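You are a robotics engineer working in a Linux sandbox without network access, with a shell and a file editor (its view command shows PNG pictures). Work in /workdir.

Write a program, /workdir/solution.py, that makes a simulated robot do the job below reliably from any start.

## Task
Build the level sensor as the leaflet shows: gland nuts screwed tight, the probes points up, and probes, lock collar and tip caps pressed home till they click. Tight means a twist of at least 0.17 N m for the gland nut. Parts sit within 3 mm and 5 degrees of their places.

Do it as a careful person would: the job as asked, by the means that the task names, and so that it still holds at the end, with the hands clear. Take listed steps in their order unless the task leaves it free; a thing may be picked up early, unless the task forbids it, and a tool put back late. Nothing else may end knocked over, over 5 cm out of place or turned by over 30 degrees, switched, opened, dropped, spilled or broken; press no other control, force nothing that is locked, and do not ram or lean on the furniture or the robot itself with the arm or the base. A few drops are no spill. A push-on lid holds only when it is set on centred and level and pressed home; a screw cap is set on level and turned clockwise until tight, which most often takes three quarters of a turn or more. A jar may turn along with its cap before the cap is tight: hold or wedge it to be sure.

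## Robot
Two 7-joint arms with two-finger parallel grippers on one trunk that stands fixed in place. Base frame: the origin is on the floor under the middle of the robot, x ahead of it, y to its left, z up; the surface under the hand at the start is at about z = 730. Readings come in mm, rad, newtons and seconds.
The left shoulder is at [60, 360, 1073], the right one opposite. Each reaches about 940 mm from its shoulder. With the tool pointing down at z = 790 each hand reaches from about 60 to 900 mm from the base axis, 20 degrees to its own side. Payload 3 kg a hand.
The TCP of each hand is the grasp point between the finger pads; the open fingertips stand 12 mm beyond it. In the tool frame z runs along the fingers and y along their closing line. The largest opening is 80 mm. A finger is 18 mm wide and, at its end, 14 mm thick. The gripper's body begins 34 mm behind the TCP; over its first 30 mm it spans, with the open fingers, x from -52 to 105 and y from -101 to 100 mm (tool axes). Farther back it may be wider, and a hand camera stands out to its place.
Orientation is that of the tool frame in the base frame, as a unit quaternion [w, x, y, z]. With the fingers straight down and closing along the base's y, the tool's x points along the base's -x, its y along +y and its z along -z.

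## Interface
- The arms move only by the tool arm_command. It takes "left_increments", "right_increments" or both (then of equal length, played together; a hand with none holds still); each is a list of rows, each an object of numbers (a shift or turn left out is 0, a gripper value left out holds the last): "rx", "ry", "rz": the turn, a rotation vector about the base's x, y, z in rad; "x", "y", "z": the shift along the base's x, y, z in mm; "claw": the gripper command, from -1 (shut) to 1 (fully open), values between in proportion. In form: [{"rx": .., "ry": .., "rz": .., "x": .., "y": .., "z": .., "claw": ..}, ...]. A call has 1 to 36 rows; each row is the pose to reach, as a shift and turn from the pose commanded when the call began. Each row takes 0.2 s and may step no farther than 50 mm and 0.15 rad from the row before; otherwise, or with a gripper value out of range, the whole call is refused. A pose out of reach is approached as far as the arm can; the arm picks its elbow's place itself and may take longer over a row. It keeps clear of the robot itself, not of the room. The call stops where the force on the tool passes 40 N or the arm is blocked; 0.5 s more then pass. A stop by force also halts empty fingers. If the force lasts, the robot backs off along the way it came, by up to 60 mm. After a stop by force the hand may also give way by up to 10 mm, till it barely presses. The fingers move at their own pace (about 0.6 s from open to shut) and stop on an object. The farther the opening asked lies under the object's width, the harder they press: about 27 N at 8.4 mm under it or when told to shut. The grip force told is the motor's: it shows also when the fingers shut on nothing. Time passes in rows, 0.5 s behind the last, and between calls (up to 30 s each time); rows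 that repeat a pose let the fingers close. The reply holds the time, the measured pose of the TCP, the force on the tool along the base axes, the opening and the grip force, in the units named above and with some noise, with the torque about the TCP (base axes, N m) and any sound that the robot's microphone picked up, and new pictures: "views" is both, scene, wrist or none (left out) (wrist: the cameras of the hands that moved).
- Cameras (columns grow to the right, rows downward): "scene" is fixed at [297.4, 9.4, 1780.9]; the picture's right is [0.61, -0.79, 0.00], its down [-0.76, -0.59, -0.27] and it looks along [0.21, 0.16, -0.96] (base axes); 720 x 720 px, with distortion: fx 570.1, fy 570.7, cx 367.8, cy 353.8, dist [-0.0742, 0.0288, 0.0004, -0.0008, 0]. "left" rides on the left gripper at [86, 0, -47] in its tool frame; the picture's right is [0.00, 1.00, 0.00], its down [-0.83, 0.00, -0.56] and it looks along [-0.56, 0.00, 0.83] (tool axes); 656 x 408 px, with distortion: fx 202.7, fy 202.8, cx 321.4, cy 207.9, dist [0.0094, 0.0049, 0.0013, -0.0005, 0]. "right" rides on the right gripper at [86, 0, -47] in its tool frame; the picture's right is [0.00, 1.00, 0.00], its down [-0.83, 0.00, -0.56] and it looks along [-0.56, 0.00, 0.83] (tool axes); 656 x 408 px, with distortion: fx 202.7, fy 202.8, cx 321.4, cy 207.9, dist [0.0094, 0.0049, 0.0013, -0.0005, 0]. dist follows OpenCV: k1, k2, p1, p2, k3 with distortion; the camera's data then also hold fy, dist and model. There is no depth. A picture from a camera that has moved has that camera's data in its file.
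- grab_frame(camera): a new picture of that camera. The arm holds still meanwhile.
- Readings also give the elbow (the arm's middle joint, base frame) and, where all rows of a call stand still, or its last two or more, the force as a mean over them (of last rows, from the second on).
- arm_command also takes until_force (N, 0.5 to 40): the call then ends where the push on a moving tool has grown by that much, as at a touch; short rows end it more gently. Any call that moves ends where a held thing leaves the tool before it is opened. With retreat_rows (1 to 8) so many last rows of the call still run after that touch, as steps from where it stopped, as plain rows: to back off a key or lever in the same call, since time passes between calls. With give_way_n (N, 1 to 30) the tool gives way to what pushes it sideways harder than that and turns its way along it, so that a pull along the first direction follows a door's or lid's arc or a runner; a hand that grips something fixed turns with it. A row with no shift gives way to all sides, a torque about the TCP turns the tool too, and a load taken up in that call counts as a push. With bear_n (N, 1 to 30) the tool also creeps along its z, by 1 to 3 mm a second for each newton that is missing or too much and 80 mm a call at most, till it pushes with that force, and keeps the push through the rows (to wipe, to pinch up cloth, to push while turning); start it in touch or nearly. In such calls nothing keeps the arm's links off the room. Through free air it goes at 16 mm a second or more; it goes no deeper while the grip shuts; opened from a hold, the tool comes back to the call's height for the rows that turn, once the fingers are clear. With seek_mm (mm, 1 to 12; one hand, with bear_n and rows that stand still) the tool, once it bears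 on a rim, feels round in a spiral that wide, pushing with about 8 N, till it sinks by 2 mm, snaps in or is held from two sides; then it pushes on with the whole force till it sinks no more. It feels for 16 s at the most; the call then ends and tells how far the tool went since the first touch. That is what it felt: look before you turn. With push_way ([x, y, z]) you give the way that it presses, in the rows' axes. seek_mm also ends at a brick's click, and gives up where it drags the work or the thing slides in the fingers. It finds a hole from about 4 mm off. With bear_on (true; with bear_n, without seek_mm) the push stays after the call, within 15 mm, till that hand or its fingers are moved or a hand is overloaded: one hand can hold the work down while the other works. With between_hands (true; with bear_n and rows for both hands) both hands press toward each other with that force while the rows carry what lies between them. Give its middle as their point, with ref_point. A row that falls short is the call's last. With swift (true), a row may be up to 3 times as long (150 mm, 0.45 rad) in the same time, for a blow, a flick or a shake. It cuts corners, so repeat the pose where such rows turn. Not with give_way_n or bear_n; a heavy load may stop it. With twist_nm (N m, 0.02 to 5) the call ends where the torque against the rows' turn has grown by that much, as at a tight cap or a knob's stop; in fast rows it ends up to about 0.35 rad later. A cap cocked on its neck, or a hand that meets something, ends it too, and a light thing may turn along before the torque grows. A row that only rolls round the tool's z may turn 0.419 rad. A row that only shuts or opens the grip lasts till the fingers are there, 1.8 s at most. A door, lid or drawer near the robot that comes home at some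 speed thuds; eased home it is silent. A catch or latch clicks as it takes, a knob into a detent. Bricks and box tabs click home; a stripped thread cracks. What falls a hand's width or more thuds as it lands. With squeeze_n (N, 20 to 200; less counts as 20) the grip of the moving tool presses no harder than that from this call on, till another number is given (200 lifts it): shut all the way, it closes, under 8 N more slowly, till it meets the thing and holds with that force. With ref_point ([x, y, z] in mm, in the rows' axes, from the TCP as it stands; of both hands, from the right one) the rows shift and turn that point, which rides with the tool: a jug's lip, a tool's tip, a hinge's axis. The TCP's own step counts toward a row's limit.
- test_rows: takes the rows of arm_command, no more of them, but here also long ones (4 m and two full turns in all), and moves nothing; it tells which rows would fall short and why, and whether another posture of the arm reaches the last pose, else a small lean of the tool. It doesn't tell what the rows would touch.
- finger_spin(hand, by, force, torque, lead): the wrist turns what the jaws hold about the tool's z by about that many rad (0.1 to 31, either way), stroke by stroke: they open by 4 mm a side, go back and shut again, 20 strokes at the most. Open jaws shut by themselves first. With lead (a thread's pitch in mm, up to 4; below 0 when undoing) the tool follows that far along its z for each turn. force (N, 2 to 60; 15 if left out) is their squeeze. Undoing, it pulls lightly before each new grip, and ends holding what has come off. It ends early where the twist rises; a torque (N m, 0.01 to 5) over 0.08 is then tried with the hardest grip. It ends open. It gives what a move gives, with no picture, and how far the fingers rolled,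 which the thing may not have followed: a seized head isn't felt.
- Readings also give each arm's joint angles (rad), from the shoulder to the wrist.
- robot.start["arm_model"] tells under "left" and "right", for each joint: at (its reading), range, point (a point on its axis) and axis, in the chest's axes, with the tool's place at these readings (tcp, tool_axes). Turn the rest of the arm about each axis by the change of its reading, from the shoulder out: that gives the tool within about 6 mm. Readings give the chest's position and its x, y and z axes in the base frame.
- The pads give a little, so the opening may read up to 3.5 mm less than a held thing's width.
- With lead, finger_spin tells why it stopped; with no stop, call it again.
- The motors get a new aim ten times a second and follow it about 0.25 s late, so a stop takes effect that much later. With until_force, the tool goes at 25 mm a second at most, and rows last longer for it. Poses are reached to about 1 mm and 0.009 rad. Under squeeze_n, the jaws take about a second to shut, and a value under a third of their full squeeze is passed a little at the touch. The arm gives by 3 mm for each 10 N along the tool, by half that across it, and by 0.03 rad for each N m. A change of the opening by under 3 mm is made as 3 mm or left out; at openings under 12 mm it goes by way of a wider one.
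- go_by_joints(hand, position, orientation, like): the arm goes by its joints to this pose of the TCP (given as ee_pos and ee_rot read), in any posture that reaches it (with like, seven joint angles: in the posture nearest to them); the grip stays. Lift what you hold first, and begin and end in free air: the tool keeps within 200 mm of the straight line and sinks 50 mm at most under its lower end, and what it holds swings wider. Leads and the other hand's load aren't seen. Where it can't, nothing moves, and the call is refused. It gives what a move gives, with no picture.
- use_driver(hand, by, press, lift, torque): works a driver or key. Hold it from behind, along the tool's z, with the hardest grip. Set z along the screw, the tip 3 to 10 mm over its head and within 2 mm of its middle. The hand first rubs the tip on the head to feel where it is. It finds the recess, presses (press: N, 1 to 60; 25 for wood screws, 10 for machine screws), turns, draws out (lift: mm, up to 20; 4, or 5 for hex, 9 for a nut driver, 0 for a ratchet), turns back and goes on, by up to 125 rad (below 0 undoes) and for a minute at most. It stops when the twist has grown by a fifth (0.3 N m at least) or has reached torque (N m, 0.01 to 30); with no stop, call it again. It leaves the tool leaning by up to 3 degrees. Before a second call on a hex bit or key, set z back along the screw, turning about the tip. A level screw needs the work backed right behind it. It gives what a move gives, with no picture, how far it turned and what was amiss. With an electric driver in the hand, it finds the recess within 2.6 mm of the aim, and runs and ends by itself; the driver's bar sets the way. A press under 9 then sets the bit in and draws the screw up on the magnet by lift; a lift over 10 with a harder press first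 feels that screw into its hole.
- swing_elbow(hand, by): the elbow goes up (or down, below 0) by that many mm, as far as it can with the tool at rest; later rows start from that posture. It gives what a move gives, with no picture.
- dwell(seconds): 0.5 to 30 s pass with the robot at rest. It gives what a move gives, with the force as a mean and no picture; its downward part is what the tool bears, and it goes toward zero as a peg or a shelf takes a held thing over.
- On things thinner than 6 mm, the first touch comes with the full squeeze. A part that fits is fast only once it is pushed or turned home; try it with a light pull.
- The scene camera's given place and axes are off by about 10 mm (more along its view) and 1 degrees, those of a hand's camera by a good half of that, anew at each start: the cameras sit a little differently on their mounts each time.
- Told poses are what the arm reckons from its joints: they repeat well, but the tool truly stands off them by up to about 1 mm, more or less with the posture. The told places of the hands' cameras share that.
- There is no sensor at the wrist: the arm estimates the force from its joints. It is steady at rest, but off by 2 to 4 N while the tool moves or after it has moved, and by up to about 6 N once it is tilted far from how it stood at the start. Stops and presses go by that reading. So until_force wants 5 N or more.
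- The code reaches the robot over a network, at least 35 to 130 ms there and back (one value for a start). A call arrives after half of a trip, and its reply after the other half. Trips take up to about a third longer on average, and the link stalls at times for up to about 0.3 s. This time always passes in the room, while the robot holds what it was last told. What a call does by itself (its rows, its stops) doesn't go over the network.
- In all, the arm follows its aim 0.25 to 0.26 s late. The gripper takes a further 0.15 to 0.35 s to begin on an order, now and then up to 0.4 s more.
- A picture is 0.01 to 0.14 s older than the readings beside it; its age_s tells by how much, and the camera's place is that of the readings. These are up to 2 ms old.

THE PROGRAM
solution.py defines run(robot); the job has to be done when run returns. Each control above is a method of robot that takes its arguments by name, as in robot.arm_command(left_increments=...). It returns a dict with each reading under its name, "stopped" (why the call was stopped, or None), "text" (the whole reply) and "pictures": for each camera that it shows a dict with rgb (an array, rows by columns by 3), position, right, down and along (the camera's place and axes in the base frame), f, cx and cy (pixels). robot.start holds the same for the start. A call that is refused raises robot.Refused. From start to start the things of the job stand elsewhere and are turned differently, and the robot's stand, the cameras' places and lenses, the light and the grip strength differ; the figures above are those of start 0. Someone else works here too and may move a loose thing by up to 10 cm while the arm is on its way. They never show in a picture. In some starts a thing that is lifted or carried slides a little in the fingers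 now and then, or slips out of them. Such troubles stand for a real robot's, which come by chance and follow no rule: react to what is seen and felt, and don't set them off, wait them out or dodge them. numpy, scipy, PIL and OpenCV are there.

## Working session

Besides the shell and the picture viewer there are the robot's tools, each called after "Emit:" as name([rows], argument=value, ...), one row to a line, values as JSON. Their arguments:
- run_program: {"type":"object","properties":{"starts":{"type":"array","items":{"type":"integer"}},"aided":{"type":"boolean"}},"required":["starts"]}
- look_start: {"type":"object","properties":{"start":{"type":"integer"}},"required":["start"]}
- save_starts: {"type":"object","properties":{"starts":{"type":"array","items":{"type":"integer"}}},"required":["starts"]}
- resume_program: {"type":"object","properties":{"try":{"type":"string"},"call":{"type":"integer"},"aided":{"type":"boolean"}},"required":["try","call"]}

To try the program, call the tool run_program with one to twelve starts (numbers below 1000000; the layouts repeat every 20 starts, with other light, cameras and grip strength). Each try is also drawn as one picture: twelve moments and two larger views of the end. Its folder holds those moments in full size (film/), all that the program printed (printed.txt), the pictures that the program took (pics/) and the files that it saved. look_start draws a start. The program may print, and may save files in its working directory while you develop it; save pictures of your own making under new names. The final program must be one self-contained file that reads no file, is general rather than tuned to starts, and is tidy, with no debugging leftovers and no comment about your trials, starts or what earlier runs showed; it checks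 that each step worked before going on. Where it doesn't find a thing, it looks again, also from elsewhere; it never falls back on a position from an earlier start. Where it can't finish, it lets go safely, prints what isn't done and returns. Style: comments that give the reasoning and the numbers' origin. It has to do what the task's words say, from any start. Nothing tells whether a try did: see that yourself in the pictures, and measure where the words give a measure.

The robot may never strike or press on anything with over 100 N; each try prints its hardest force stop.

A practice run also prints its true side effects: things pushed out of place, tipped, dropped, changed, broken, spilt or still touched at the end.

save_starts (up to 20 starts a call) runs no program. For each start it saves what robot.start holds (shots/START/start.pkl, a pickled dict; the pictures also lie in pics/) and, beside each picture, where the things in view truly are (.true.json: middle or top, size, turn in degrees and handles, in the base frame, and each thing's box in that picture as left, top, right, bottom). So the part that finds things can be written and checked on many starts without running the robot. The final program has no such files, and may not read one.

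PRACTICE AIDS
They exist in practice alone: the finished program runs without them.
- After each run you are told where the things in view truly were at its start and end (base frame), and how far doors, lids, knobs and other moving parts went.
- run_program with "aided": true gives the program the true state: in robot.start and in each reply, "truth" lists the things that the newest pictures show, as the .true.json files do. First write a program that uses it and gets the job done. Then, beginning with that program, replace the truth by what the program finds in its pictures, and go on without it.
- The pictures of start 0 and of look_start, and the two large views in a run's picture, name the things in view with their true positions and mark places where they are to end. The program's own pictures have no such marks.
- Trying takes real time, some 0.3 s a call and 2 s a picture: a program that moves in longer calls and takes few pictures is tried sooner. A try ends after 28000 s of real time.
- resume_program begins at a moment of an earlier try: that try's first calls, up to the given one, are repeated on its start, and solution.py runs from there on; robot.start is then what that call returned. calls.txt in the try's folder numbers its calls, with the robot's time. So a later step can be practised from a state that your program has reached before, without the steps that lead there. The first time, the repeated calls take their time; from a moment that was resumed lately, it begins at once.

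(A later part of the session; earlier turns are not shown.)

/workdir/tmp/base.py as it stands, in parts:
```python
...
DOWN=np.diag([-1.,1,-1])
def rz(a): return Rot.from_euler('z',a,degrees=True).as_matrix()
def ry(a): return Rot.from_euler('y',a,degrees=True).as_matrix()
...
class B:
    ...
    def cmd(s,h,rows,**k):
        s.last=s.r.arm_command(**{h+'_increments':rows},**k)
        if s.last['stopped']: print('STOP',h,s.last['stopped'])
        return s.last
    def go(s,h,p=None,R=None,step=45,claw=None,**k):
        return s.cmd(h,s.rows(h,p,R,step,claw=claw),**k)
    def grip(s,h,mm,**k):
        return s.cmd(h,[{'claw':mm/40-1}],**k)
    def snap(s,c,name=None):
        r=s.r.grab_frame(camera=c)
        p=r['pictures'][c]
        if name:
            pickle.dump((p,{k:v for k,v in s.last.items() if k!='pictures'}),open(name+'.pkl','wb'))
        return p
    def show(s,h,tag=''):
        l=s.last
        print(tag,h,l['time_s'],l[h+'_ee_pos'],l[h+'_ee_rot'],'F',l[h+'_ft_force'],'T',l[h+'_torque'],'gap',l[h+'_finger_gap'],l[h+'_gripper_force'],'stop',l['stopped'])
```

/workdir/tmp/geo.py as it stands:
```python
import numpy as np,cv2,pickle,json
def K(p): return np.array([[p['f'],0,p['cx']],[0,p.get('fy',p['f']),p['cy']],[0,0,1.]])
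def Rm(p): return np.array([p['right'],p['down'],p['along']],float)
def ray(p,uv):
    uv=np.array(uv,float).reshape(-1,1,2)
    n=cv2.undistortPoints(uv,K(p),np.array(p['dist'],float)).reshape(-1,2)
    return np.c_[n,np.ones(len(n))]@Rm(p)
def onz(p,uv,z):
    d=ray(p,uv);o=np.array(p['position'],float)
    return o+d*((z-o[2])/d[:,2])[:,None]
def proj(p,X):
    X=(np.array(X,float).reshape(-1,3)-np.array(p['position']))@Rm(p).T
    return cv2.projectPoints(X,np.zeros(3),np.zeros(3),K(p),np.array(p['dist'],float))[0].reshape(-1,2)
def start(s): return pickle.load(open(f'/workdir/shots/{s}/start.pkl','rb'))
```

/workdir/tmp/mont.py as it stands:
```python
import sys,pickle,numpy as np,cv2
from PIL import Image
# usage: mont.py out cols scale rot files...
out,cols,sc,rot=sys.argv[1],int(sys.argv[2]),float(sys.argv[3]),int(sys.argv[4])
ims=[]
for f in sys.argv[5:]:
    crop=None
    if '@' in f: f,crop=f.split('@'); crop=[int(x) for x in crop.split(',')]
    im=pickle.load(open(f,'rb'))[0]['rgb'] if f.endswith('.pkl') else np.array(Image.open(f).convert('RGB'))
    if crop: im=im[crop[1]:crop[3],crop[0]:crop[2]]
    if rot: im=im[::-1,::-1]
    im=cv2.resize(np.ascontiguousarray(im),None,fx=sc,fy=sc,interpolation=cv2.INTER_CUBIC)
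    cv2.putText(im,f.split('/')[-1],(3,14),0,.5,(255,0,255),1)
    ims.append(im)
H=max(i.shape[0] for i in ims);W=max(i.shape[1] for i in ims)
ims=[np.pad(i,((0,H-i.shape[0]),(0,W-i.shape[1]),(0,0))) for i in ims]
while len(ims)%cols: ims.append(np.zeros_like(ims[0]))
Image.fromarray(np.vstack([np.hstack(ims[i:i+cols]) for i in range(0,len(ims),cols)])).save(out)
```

View /workdir/tmp/a.png

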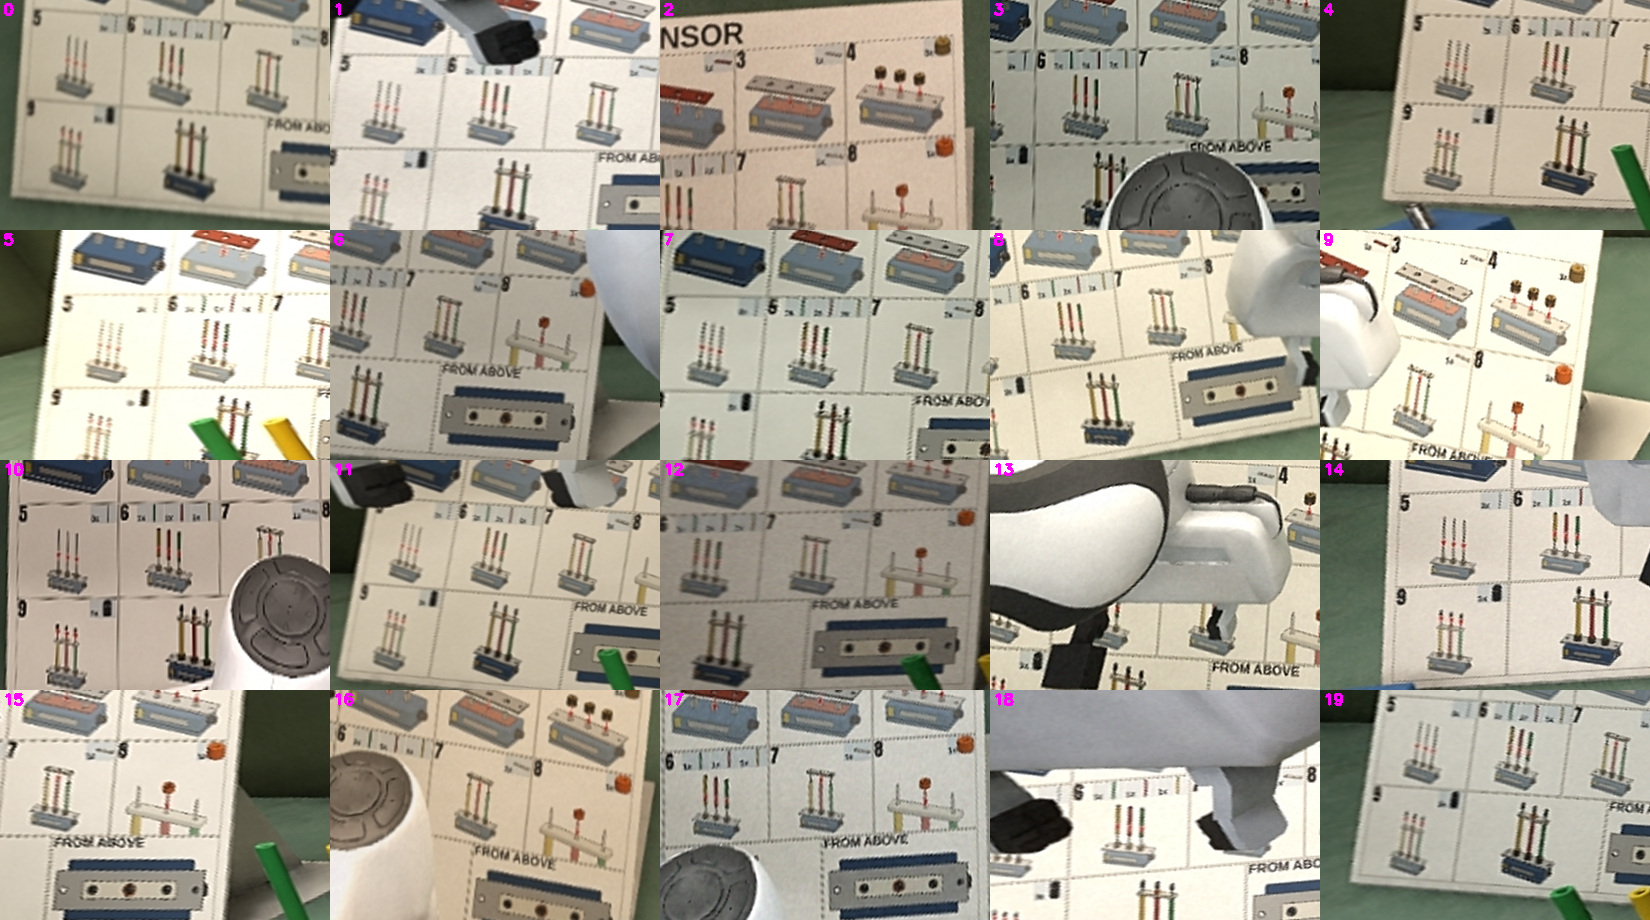

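View /workdir/tmp/b.png

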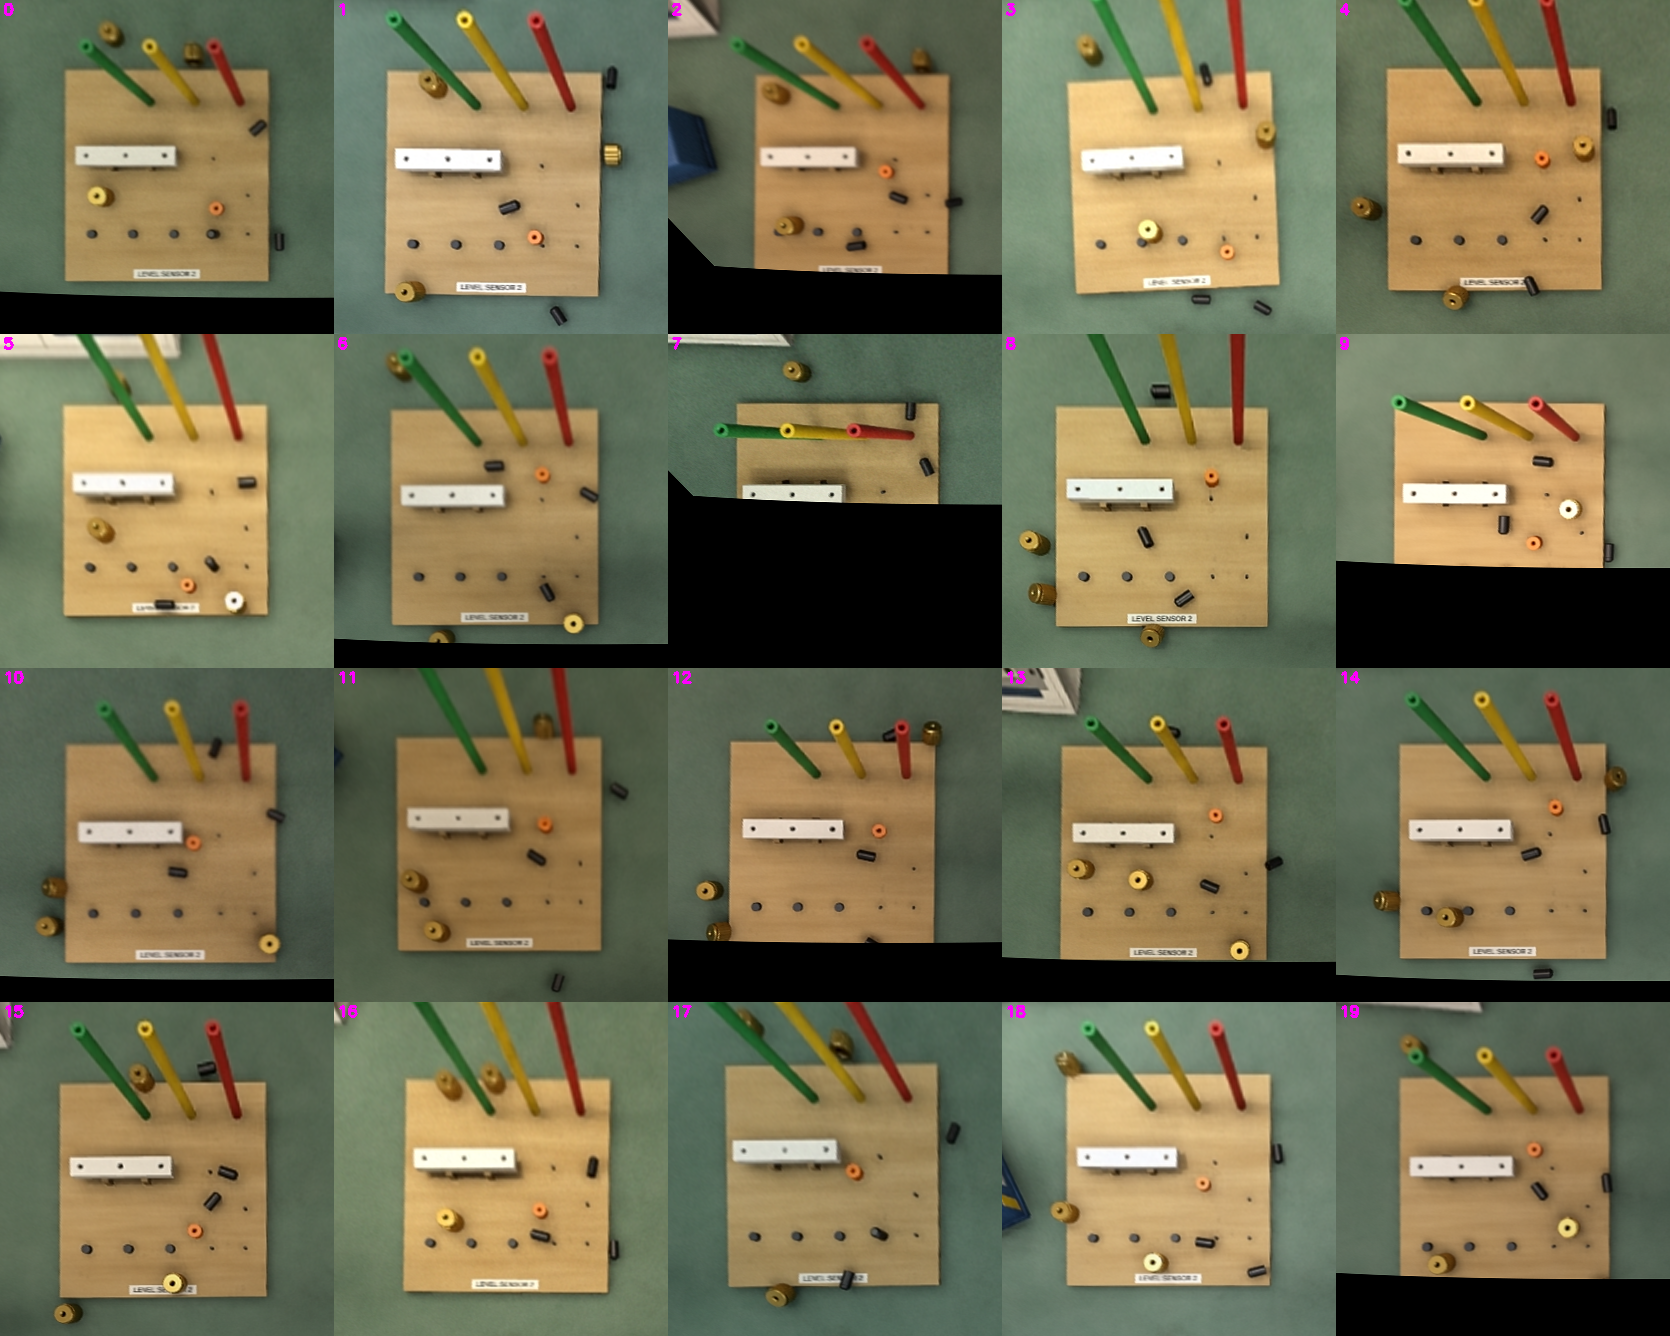

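```bash
cd /workdir
cat tmp/base.py > solution.py; cat >> solution.py <<'E'
def hold(b,h,p,R,n=2,**k):
    rows=b.rows(h,p,R); return b.cmd(h,rows+[rows[-1]]*n,**k)
def run(robot):
    b=B(robot); t0=time.time()
    for n in (0,1,2,3):
        hold(b,'right',[560,-30,1000],DOWN,3)
        hold(b,'right',[500,-130,950],DOWN,n); b.show('right',f'hold{n}')
        b.last=robot.dwell(seconds=1); b.show('right','dwell')
    for d in (.3,.3,.3,-.3,1,-1):
        b.cmd('right',[{'x':d,'y':d,'z':d}]); b.show('right',f'd{d}')
    print('real',time.time()-t0); t0=time.time()
    b.go('left',[500,500,1050],DOWN)
    for i,(p,a,t) in enumerate([([600,-10,930],0,0),([560,40,930],100,0),([560,-60,930],-100,0),([500,-10,930],175,0),([560,-10,930],0,-25),([560,-10,930],0,25)]):
        if i: hold(b,'right',[560,-10,930],DOWN,0)
        hold(b,'right',p,rz(a)@ry(t)@DOWN); b.show('right'); print(b.last['right_joint angles']); b.snap('right',f'calR{i}')
    print('real',time.time()-t0); t0=time.time()
    hold(b,'right',[500,-100,1000],DOWN,0)
    for i,(p,a,t) in enumerate([([580,620,980],0,0),([540,660,980],100,0),([540,580,980],-100,0),([480,620,980],-175,0),([540,620,980],0,-25)]):
        if i: hold(b,'left',[540,620,980],DOWN,0)
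        hold(b,'left',p,rz(a)@ry(t)@DOWN); b.show('left'); print(b.last['left_joint angles']); b.snap('left',f'calL{i}')
    hold(b,'left',[450,450,1000],DOWN,0)
    # look at the right gripper
    hold(b,'left',[480,350,960],rz(-90)@DOWN,0)
    hold(b,'left',[480,250,1010],rz(-90)@ry(-55)@DOWN,2); b.show('left')
    for i,(a,g) in enumerate([(0,80),(90,80),(90,20),(-90,0),(0,0)]):
        hold(b,'right',[480,80,980],rz(a)@DOWN,1); b.grip('right',g); b.show('right'); b.snap('left',f'grip{i}'); b.snap('right',f'own{i}')
    hold(b,'right',[480,-100,1000],DOWN,0)
    hold(b,'left',[480,350,960],rz(-90)@DOWN,0)
    R=rz(-13)@DOWN
    c=np.array([614,273,0])-7*np.array([np.cos(np.radians(-13)),np.sin(np.radians(-13)),0])
    hold(b,'left',c+[0,0,850],R); b.show('left','above'); b.snap('left','headA')
    b.go('left',c+[0,0,768],R,step=15,until_force=8); b.show('left','down')
    b.last=robot.dwell(seconds=1); b.show('left','dwell')
    b.grip('left',0); b.show('left','grip')
    b.go('left',c+[0,0,800],R,step=15)
    b.last=robot.dwell(seconds=1); b.show('left','lift'); b.snap('left','headB')
    hold(b,'left',[480,230,800],DOWN); b.show('left','moved')
    b.go('left',[480,230,760],DOWN,step=10,until_force=8); b.show('left','set')
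    b.grip('left',80)
    hold(b,'left',[480,230,860],DOWN); b.snap('left','headC')
    print(b.last.get('truth'))
E
```

```text
(no output)
```

Emit:
run_program(starts=[0], aided=true)

```text
start 0: the program ran to its end; ended at 143 s after 89 calls; force stops 0; side effects: none; picture: runs/005_start0/film.png
truly, at the start (base frame, mm): sensor head middle [614.0, 273.0, 762.0], turned -13.0 degrees; flange gasket middle [491.0, 619.0, 753.0], turned -92.0 degrees; mounting plate middle [563.0, 616.0, 753.0], turned -92.0 degrees; yellow sleeve middle [645.0, -40.0, 800.0], turned -90.0 degrees; red sleeve middle [645.0, -95.0, 800.0], turned -90.0 degrees; green sleeve middle [645.0, 15.0, 800.0], turned -90.0 degrees; spacer bar middle [575.0, 35.0, 755.0], turned -90.0 degrees; gland nut middle [528.0, 70.0, 748.0], turned 132.0 degrees; ground probe middle [641.0, 699.0, 842.0], turned -92.0 degrees; tip cap middle [483.0, -65.0, 750.0], turned -90.0 degrees; gland nut middle [728.0, 63.0, 739.0], turned -113.0 degrees; ground probe middle [639.0, 649.0, 842.0], turned -92.0 degrees; tip cap middle [473.0, -143.0, 736.0], turned -89.0 degrees; gland nut middle [702.0, -39.0, 742.0], turned -87.0 degrees; ground probe middle [637.0, 599.0, 842.0], turned -92.0 degrees; tip cap middle [612.0, -118.0, 745.0], turned 35.0 degrees
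truly, at the end (base frame, mm): sensor head middle [488.0, 231.0, 762.0], turned 0.0 degrees; flange gasket middle [491.0, 619.0, 753.0], turned -92.0 degrees; mounting plate middle [563.0, 616.0, 753.0], turned -92.0 degrees; yellow sleeve middle [645.0, -40.0, 800.0], turned -90.0 degrees; red sleeve middle [645.0, -95.0, 800.0], turned -90.0 degrees; green sleeve middle [645.0, 15.0, 800.0], turned -90.0 degrees; spacer bar middle [575.0, 35.0, 755.0], turned -90.0 degrees; gland nut middle [528.0, 70.0, 748.0], turned 132.0 degrees; ground probe middle [641.0, 699.0, 842.0], turned -92.0 degrees; tip cap middle [483.0, -65.0, 750.0], turned -90.0 degrees; gland nut middle [728.0, 63.0, 739.0], turned -113.0 degrees; ground probe middle [639.0, 649.0, 842.0], turned -92.0 degrees; tip cap middle [473.0, -143.0, 736.0], turned -89.0 degrees; gland nut middle [702.0, -39.0, 742.0], turned -87.0 degrees; ground probe middle [637.0, 599.0, 842.0], turned -92.0 degrees; tip cap middle [612.0, -118.0, 745.0], turned 35.0 degrees
.9] [0.003, -0.001, 1.0, 0.0] F [0.9, 0.8, -8.7] T [-0.18, 0.08, -0.04] gap 75.9 26.9 stop stopped in row 5 (left hand): the force on the tool changed by as much as was asked; the commanded pose now lies on the row's line, as far along as the tool got
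[{'name': 'sensor head', 'centre': [488.0, 231.0, 762.0], 'size': [175.0, 76.0, 64.0], 'yaw': 0.0, 'tilt': 0, 'foot_top_z': [730.0, 794.0]}, {'name': 'flange gasket', 'centre': [491.0, 619.0, 753.0], 'size': [136.0, 40.0, 4.0], 'yaw': -92.0, 'tilt': 0, 'foot_top_z': [751.0, 755.0]}, {'name': 'mounting plate', 'centre': [563.0, 616.0, 753.0], 'size': [184.0, 50.0, 5.0], 'yaw': -92.0, 'tilt': 0, 'foot_top_z': [751.0, 756.0]}, {'name': 'yellow sleeve', 'centre': [645.0, -40.0, 800.0], 'size': [12.0, 12.0, 122.0], 'yaw': -90.0, 'tilt': 0, 'foot_top_z': [739.0, 861.0]}, {'name': 'red sleeve', 'centre': [645.0, -95.0, 800.0], 'size': [12.0, 12.0, 122.0], 'yaw': -90.0, 'tilt': 0, 'foot_top_z': [739.0, 861.0]}, {'name': 'green sleeve', 'centre': [645.0, 15.0, 800.0], 'size': [12.0, 12.0, 122.0], 'yaw': -90.0, 'tilt': 0, 'foot_top_z': [739.0, 861.0]}, {'name': 'spacer bar', 'centre': [575.0, 35.0, 755.0], 'size': [116.0, 22.0, 9.0], 'yaw': -90.0, 'tilt': 0, 'foot_top_z': [751.0, 760.0]}, {'name': 'gland nut', 'centre': [528.0, 70.0, 748.0], 'size': [24.0, 24.0, 18.0], 'yaw': 132.0, 'tilt': 0, 'foot_top_z': [739.0, 757.0]}, {'name': 'ground probe', 'centre': [641.0, 699.0, 842.0], 'size': [4.0, 4.0, 199.0], 'yaw': -92.0, 'tilt': 0, 'foot_top_z': [743.0, 942.0]}, {'name': 'tip cap', 'centre': [483.0, -65.0, 750.0], 'size': [12.0, 12.0, 22.0], 'yaw': -90.0, 'tilt': 0, 'foot_top_z': [739.0, 761.0]}, {'name': 'gland nut', 'centre': [728.0, 63.0, 739.0], 'size': [24.0, 24.0, 18.0], 'yaw': -113.0, 'tilt': 0, 'foot_top_z': [730.0, 748.0]}, {'name': 'ground probe', 'centre': [639.0, 649.0, 842.0], 'size': [4.0, 4.0, 199.0], 'yaw': -92.0, 'tilt': 0, 'foot_top_z': [743.0, 942.0]}, {'name': 'tip cap', 'centre': [473.0, -143.0, 736.0], 'size': [12.0, 12.0, 22.0], 'yaw': -89.0, 'tilt': 88, 'foot_top_z':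 [728.0, 744.0]}, {'name': 'gland nut', 'centre': [702.0, -39.0, 742.0], 'size': [24.0, 24.0, 18.0], 'yaw': -87.0, 'tilt': 90, 'foot_top_z': [727.0, 756.0]}, {'name': 'ground probe', 'centre': [637.0, 599.0, 842.0], 'size': [4.0, 4.0, 199.0], 'yaw': -92.0, 'tilt': 0, 'foot_top_z': [743.0, 942.0]}, {'name': 'tip cap', 'centre': [612.0, -118.0, 745.0], 'size': [12.0, 12.0, 22.0], 'yaw': 35.0, 'tilt': 90, 'foot_top_z': [739.0, 751.0]}]
```

```bash
cd /workdir; cat runs/005*/printed.txt | cut -c1-220
```

```text
hold0 right 3.1 [500.5, -130.0, 950.6] [0.001, 0.0, 1.0, 0.002] F [-0.3, -0.3, -0.1] T [-0.08, -0.07, 0.03] gap 80.1 0.0 stop None
dwell right 4.7 [500.4, -129.7, 950.4] [0.0, 0.0, 1.0, 0.0] F [-0.3, -0.4, -0.8] T [-0.01, -0.09, -0.02] gap 80.1 0.1 stop None
hold1 right 7.9 [500.2, -130.3, 950.1] [0.0, 0.0, 1.0, 0.0] F [-1.1, -0.1, -2.1] T [-0.02, -0.23, 0.03] gap 80.1 0.0 stop None
dwell right 9.4 [500.1, -130.5, 950.2] [0.0, 0.0, 1.0, 0.0] F [-0.5, -0.2, -1.5] T [0.03, -0.18, 0.05] gap 80.1 0.0 stop None
hold2 right 12.8 [499.8, -130.1, 950.0] [0.0, 0.0, 1.0, 0.0] F [-0.3, 0.1, 0.3] T [-0.14, -0.08, 0.05] gap 80.1 0.1 stop None
dwell right 14.4 [499.9, -130.1, 950.0] [0.0, 0.0, 1.0, 0.0] F [-0.1, 0.0, 0.3] T [-0.12, -0.06, 0.06] gap 80.1 0.1 stop None
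hold3 right 18.0 [500.0, -129.9, 950.3] [0.0, 0.0, 1.0, 0.0] F [-1.0, -0.3, -0.6] T [0.06, -0.15, -0.05] gap 80.1 0.1 stop None
dwell right 19.6 [500.0, -129.9, 950.4] [0.0, 0.0, 1.0, 0.0] F [-1.2, -0.4, -0.6] T [0.07, -0.16, -0.05] gap 80.1 0.1 stop None
d0.3 right 20.3 [500.0, -129.9, 950.4] [0.0, 0.0, 1.0, 0.0] F [-1.1, -0.5, -0.6] T [0.08, -0.16, -0.04] gap 80.1 0.1 stop None
d0.3 right 21.1 [500.5, -129.3, 951.2] [0.0, 0.0, 1.0, 0.0] F [-0.3, -0.2, -0.4] T [-0.04, -0.21, 0.02] gap 80.1 0.1 stop None
d0.3 right 22.1 [500.5, -129.3, 951.3] [0.0, 0.0, 1.0, 0.0] F [-0.5, -0.3, -0.3] T [-0.02, -0.22, 0.01] gap 80.1 0.0 stop None
d-0.3 right 22.9 [500.5, -129.3, 951.3] [0.0, 0.0, 1.0, 0.0] F [-0.5, -0.1, -0.5] T [-0.04, -0.22, 0.02] gap 80.1 0.0 stop None
d1 right 23.7 [501.4, -128.8, 952.4] [0.0, 0.0, 1.0, 0.0] F [-1.4, -0.2, -1.9] T [-0.02, -0.26, -0.03] gap 80.1 0.0 stop None
d-1 right 24.5 [500.5, -129.2, 951.2] [0.0, 0.0, 1.0, 0.0] F [-1.3, -1.1, 0.3] T [0.1, -0.26, 0.0] gap 80.1 0.0 stop None
real 18.289478540420532
 right 28.9 [600.3, -10.4, 929.8] [0.0, 0.0, 1.0, 0.0] F [0.9, -0.2, -0.3] T [0.0, 0.02, 0.0] gap 80.1 0.1 stop None
[0.367, 0.452, 0.229, 1.834, -0.129, 0.869, 0.658]
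 right 33.3 [560.1, 39.0, 930.0] [0.001, 0.767, -0.642, -0.001] F [0.0, 0.8, -1.1] T [-0.13, -0.23, -0.04] gap 80.1 0.0 stop None
[0.208, 0.49, 0.515, 1.841, -0.302, 0.89, -0.883]
 right 40.3 [560.3, -59.8, 930.6] [0.002, 0.765, 0.644, 0.002] F [0.6, 0.0, -0.9] T [-0.04, -0.1, 0.07] gap 80.1 0.1 stop None
[1.204, 0.361, -0.688, 2.075, 0.312, 0.803, 2.072]
 right 49.1 [499.7, -9.8, 930.2] [0.001, 0.999, -0.045, 0.001] F [-0.5, -1.3, -1.0] T [0.2, -0.1, 0.05] gap 80.1 0.1 stop None
[0.627, 0.229, 0.047, 2.162, -0.017, 0.75, -2.365]
 right 55.9 [559.8, -10.5, 930.7] [0.22, 0.0, 0.976, -0.002] F [-0.4, -0.1, 0.1] T [0.06, -0.15, 0.05] gap 80.1 0.1 stop None
[1.255, 0.332, -0.637, 2.234, -0.279, 0.3, 0.932]
 right 59.2 [560.3, -9.5, 930.7] [-0.216, 0.001, 0.976, -0.001] F [0.0, -0.4, 0.4] T [0.07, -0.04, 0.09] gap 80.1 0.1 stop None
[0.759, 0.579, -0.264, 1.592, 0.354, 1.396, 0.375]
real 28.97724175453186
 left 63.3 [579.7, 620.7, 980.9] [0.002, -0.003, 1.0, 0.0] F [1.1, 1.1, 2.1] T [-0.27, 0.0, -0.12] gap 80.1 0.0 stop None
[-0.18, 0.208, -0.295, 2.056, 0.079, 0.887, -0.515]
 left 69.3 [538.9, 661.2, 980.4] [-0.001, 0.767, -0.642, -0.001] F [0.7, -0.5, 0.3] T [-0.05, 0.1, -0.07] gap 80.1 0.0 stop None
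[-0.12, 0.175, -0.452, 2.115, 0.094, 0.869, 1.119]
 left 76.2 [539.7, 580.1, 980.4] [0.0, 0.764, 0.645, 0.0] F [-0.5, 0.6, 0.0] T [-0.16, 0.14, -0.17] gap 80.1 0.0 stop None
[-0.236, 0.056, -0.195, 2.253, 0.012, 0.833, -2.18]
 left 84.8 [479.6, 620.1, 980.0] [0.002, 0.999, 0.046, 0.001] F [-0.6, 1.9, -0.3] T [-0.28, -0.14, 0.03] gap 80.1 0.0 stop None
[-0.295, -0.04, -0.262, 2.368, -0.009, 0.81, -3.599]
 left 91.6 [539.8, 619.4, 979.7] [0.218, 0.0, 0.976, 0.002] F [1.4, 1.4, 0.9] T [-0.19, 0.12, -0.16] gap 80.1 0.2 stop None
[-0.239, 0.009, -0.246, 2.436, 0.597, 0.358, -1.012]
 left 98.9 [480.1, 250.0, 1010.1] [0.329, 0.625, 0.627, -0.329] F [-1.0, 1.0, 1.0] T [0.07, -0.25, -0.16] gap 80.1 0.1 stop None
 right 101.6 [479.7, 79.9, 979.3] [0.002, 0.0, 1.0, 0.0] F [-0.8, -1.2, 0.1] T [0.18, -0.2, 0.09] gap 80.1 0.1 stop None
 right 105.7 [480.3, 80.1, 980.8] [-0.001, 0.707, -0.707, 0.0] F [0.0, -1.2, -0.2] T [0.09, -0.07, 0.09] gap 80.1 0.0 stop None
 right 108.2 [480.2, 80.2, 979.8] [-0.002, -0.707, 0.707, 0.0] F [-0.1, -0.6, -0.3] T [0.08, -0.1, 0.11] gap 20.2 0.0 stop None
 right 115.1 [480.1, 79.6, 979.7] [-0.001, 0.708, 0.706, 0.001] F [0.1, 0.3, -1.3] T [-0.07, -0.03, -0.06] gap 0.0 19.8 stop None
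 right 119.2 [479.6, 80.2, 980.3] [0.002, 0.0, 1.0, 0.002] F [0.1, -1.0, -1.7] T [0.08, -0.09, 0.0] gap 0.0 19.8 stop None
above left 125.9 [606.5, 275.0, 849.8] [-0.002, 0.112, 0.994, -0.001] F [0.4, 0.1, 0.5] T [-0.22, 0.1, 0.09] gap 80.1 0.1 stop None
down left 129.8 [607.0, 275.1, 767.9] [-0.002, 0.112, 0.994, -0.001] F [-1.3, 0.5, 1.2] T [-0.15, -0.08, -0.03] gap 80.1 0.0 stop None
dwell left 131.4 [607.0, 274.9, 768.1] [-0.002, 0.112, 0.994, -0.001] F [-1.0, 0.1, 0.6] T [-0.11, -0.04, -0.03] gap 80.1 0.1 stop None
grip left 133.1 [606.9, 274.7, 768.1] [-0.002, 0.112, 0.994, -0.001] F [-1.6, -1.4, 1.3] T [0.16, -0.28, -0.1] gap 75.9 26.8 stop None
lift left 136.0 [607.0, 275.0, 799.3] [-0.001, 0.118, 0.993, 0.003] F [0.0, 0.7, -8.2] T [-0.18, 0.08, 0.0] gap 75.9 27.5 stop None
moved left 137.6 [480.0, 229.4, 800.7] [0.002, -0.001, 1.0, 0.0] F [-0.1, 1.8, -8.4] T [-0.27, -0.17, -0.04] gap 75.9 26.6 stop None
STOP left stopped in row 5 (left hand): the force on the tool changed by as much as was asked; the commanded pose now lies on the row's line, as far along as the tool got
set left 139.9 [480.6, 230.1, 767.9] [0.003, -0.001, 1.0, 0.0] F [0.9, 0.8, -8.7] T [-0.18, 0.08, -0.04] gap 75.9 26.9 stop stopped in row 5 (left hand): the force on the tool changed by as much as was asked; the command
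[{'name': 'sensor head', 'centre': [488.0, 231.0, 762.0], 'size': [175.0, 76.0, 64.0], 'yaw': 0.0, 'tilt': 0, 'foot_top_z': [730.0, 794.0]}, {'name': 'flange gasket', 'centre': [491.0, 619.0, 753.0], 'size': [136.0, 40.0
```

```bash
cd /workdir/runs/005_start0; python3 ../../tmp/mont.py ../../tmp/a.png 3 1.7 1 grip0.pkl@150,0,500,330 grip1.pkl@150,0,500,330 grip2.pkl@150,0,500,330 grip3.pkl@150,0,500,330 own2.pkl@150,78,500,408 own3.pkl@150,78,500,408;  python3 ../../tmp/mont.py ../../tmp/b.png 3 0.9 1 calR[0-5].pkl calL[0-4].pkl headC.pkl
```

```text
(no output)
```

View /workdir/tmp/a.png

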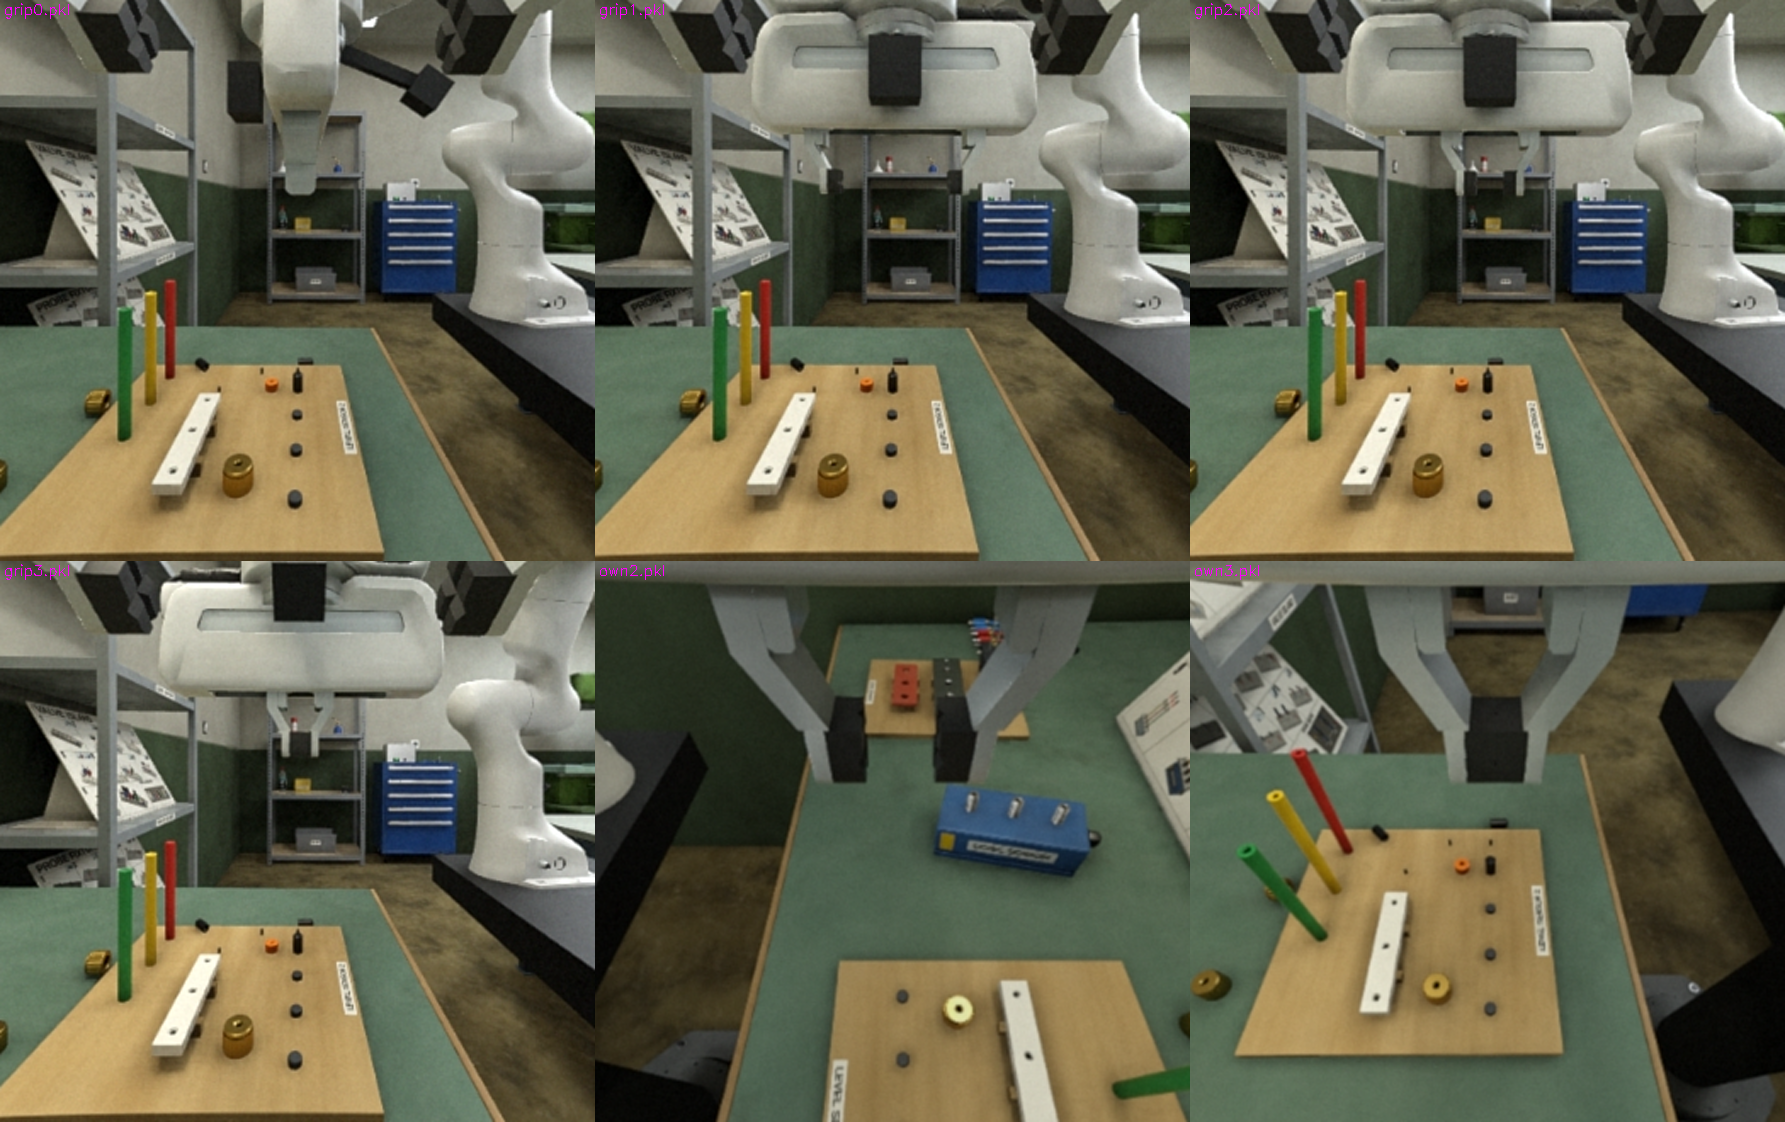

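View /workdir/tmp/b.png

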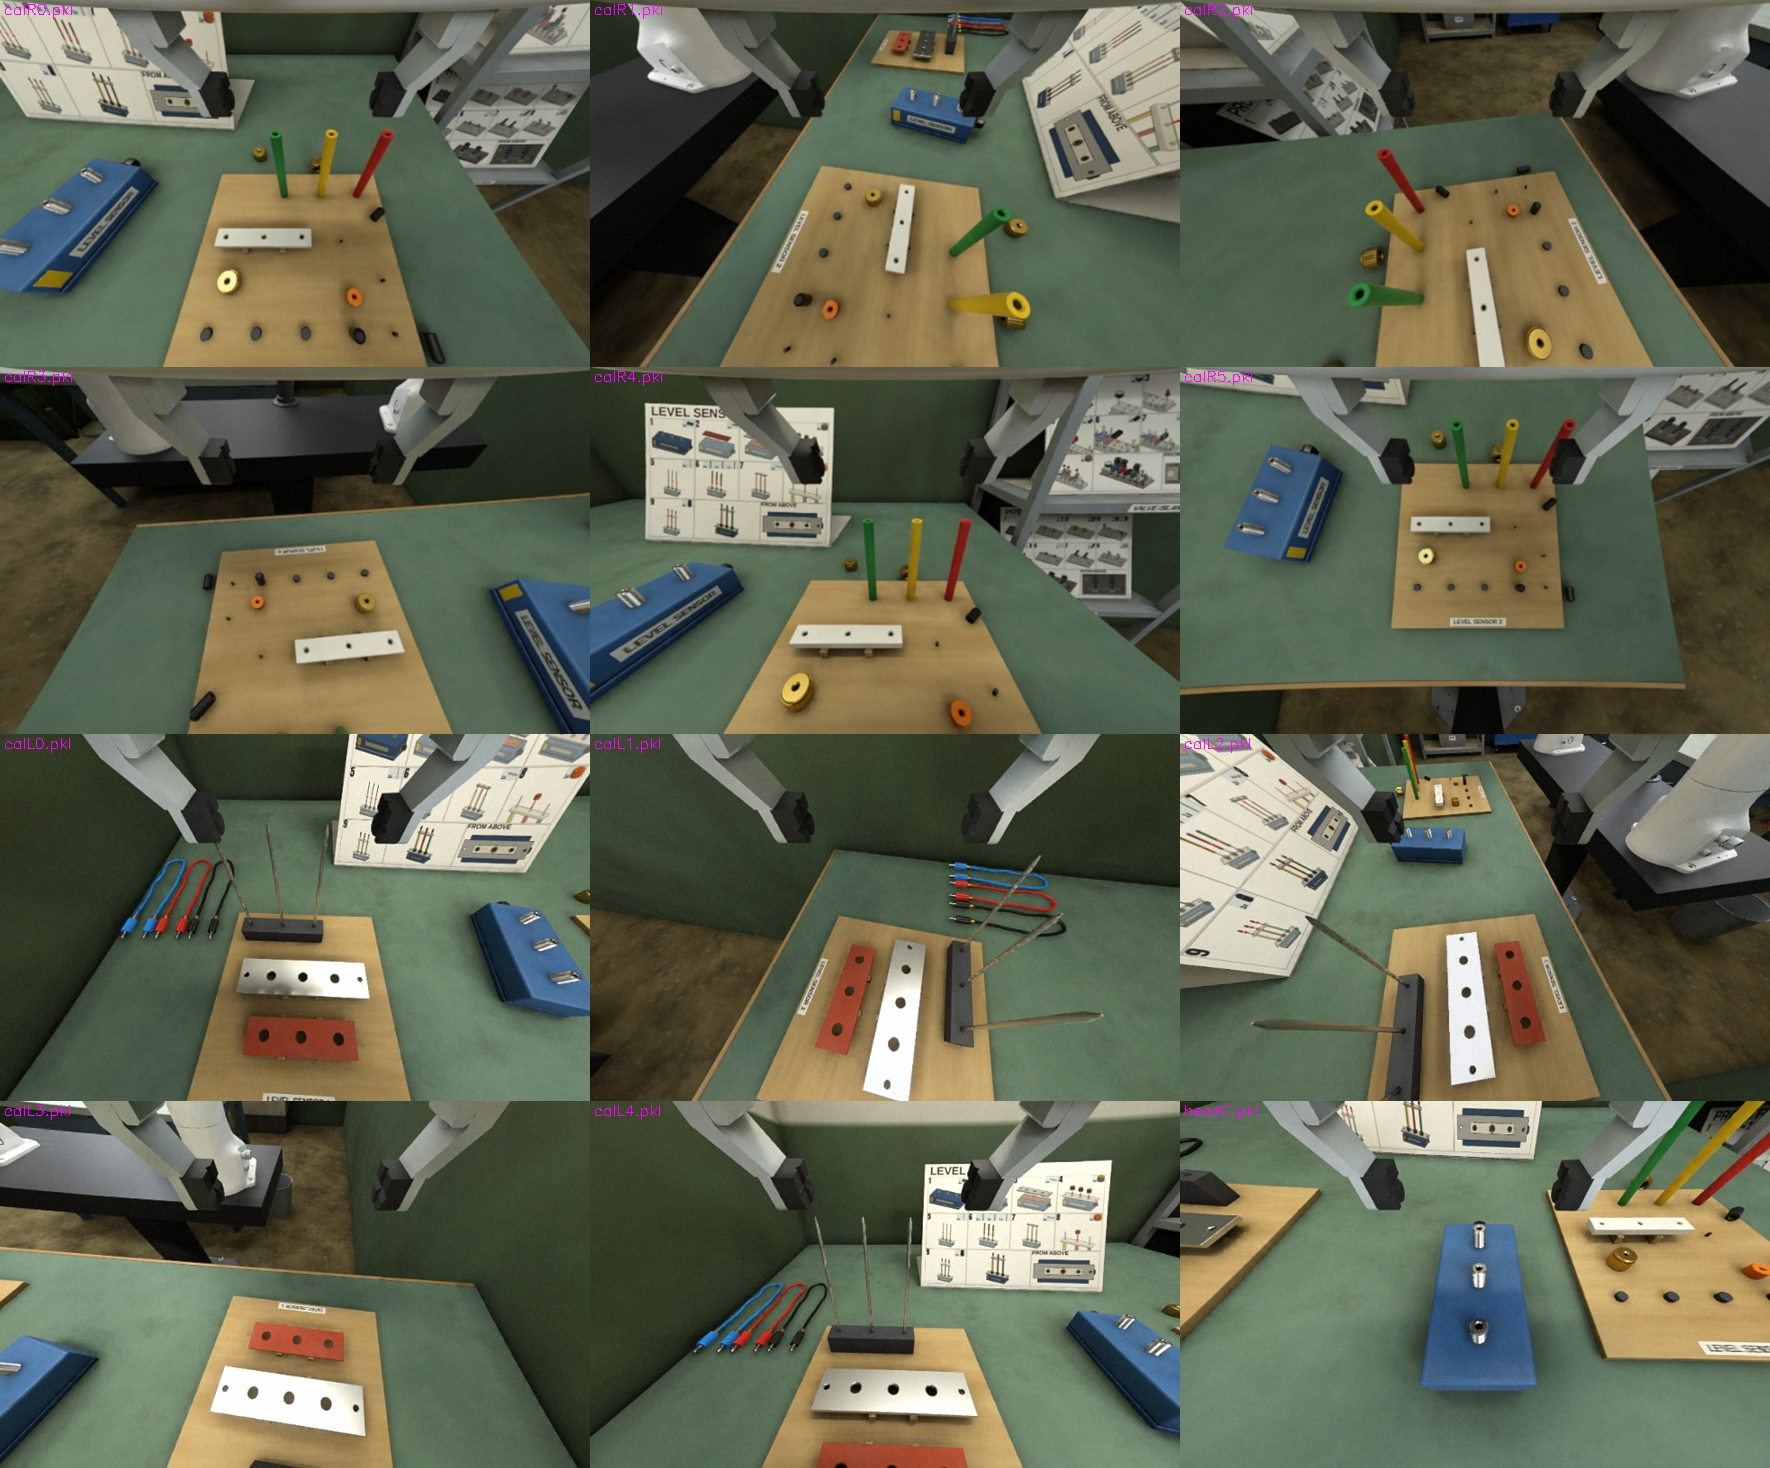

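```bash
cd /workdir/runs/005_start0; python3 ../../tmp/mont.py ../../tmp/a.png 4 5 1 grip0.pkl@400,280,490,370 grip0.pkl@170,280,260,370 own0.pkl@190,260,280,350 own2.pkl@280,260,370,350 grip1.pkl@370,190,460,280 grip2.pkl@280,190,370,280 grip0.pkl@280,190,370,280 ../004_start0/head0.pkl@300,100,390,190
```

```text
(no output)
```

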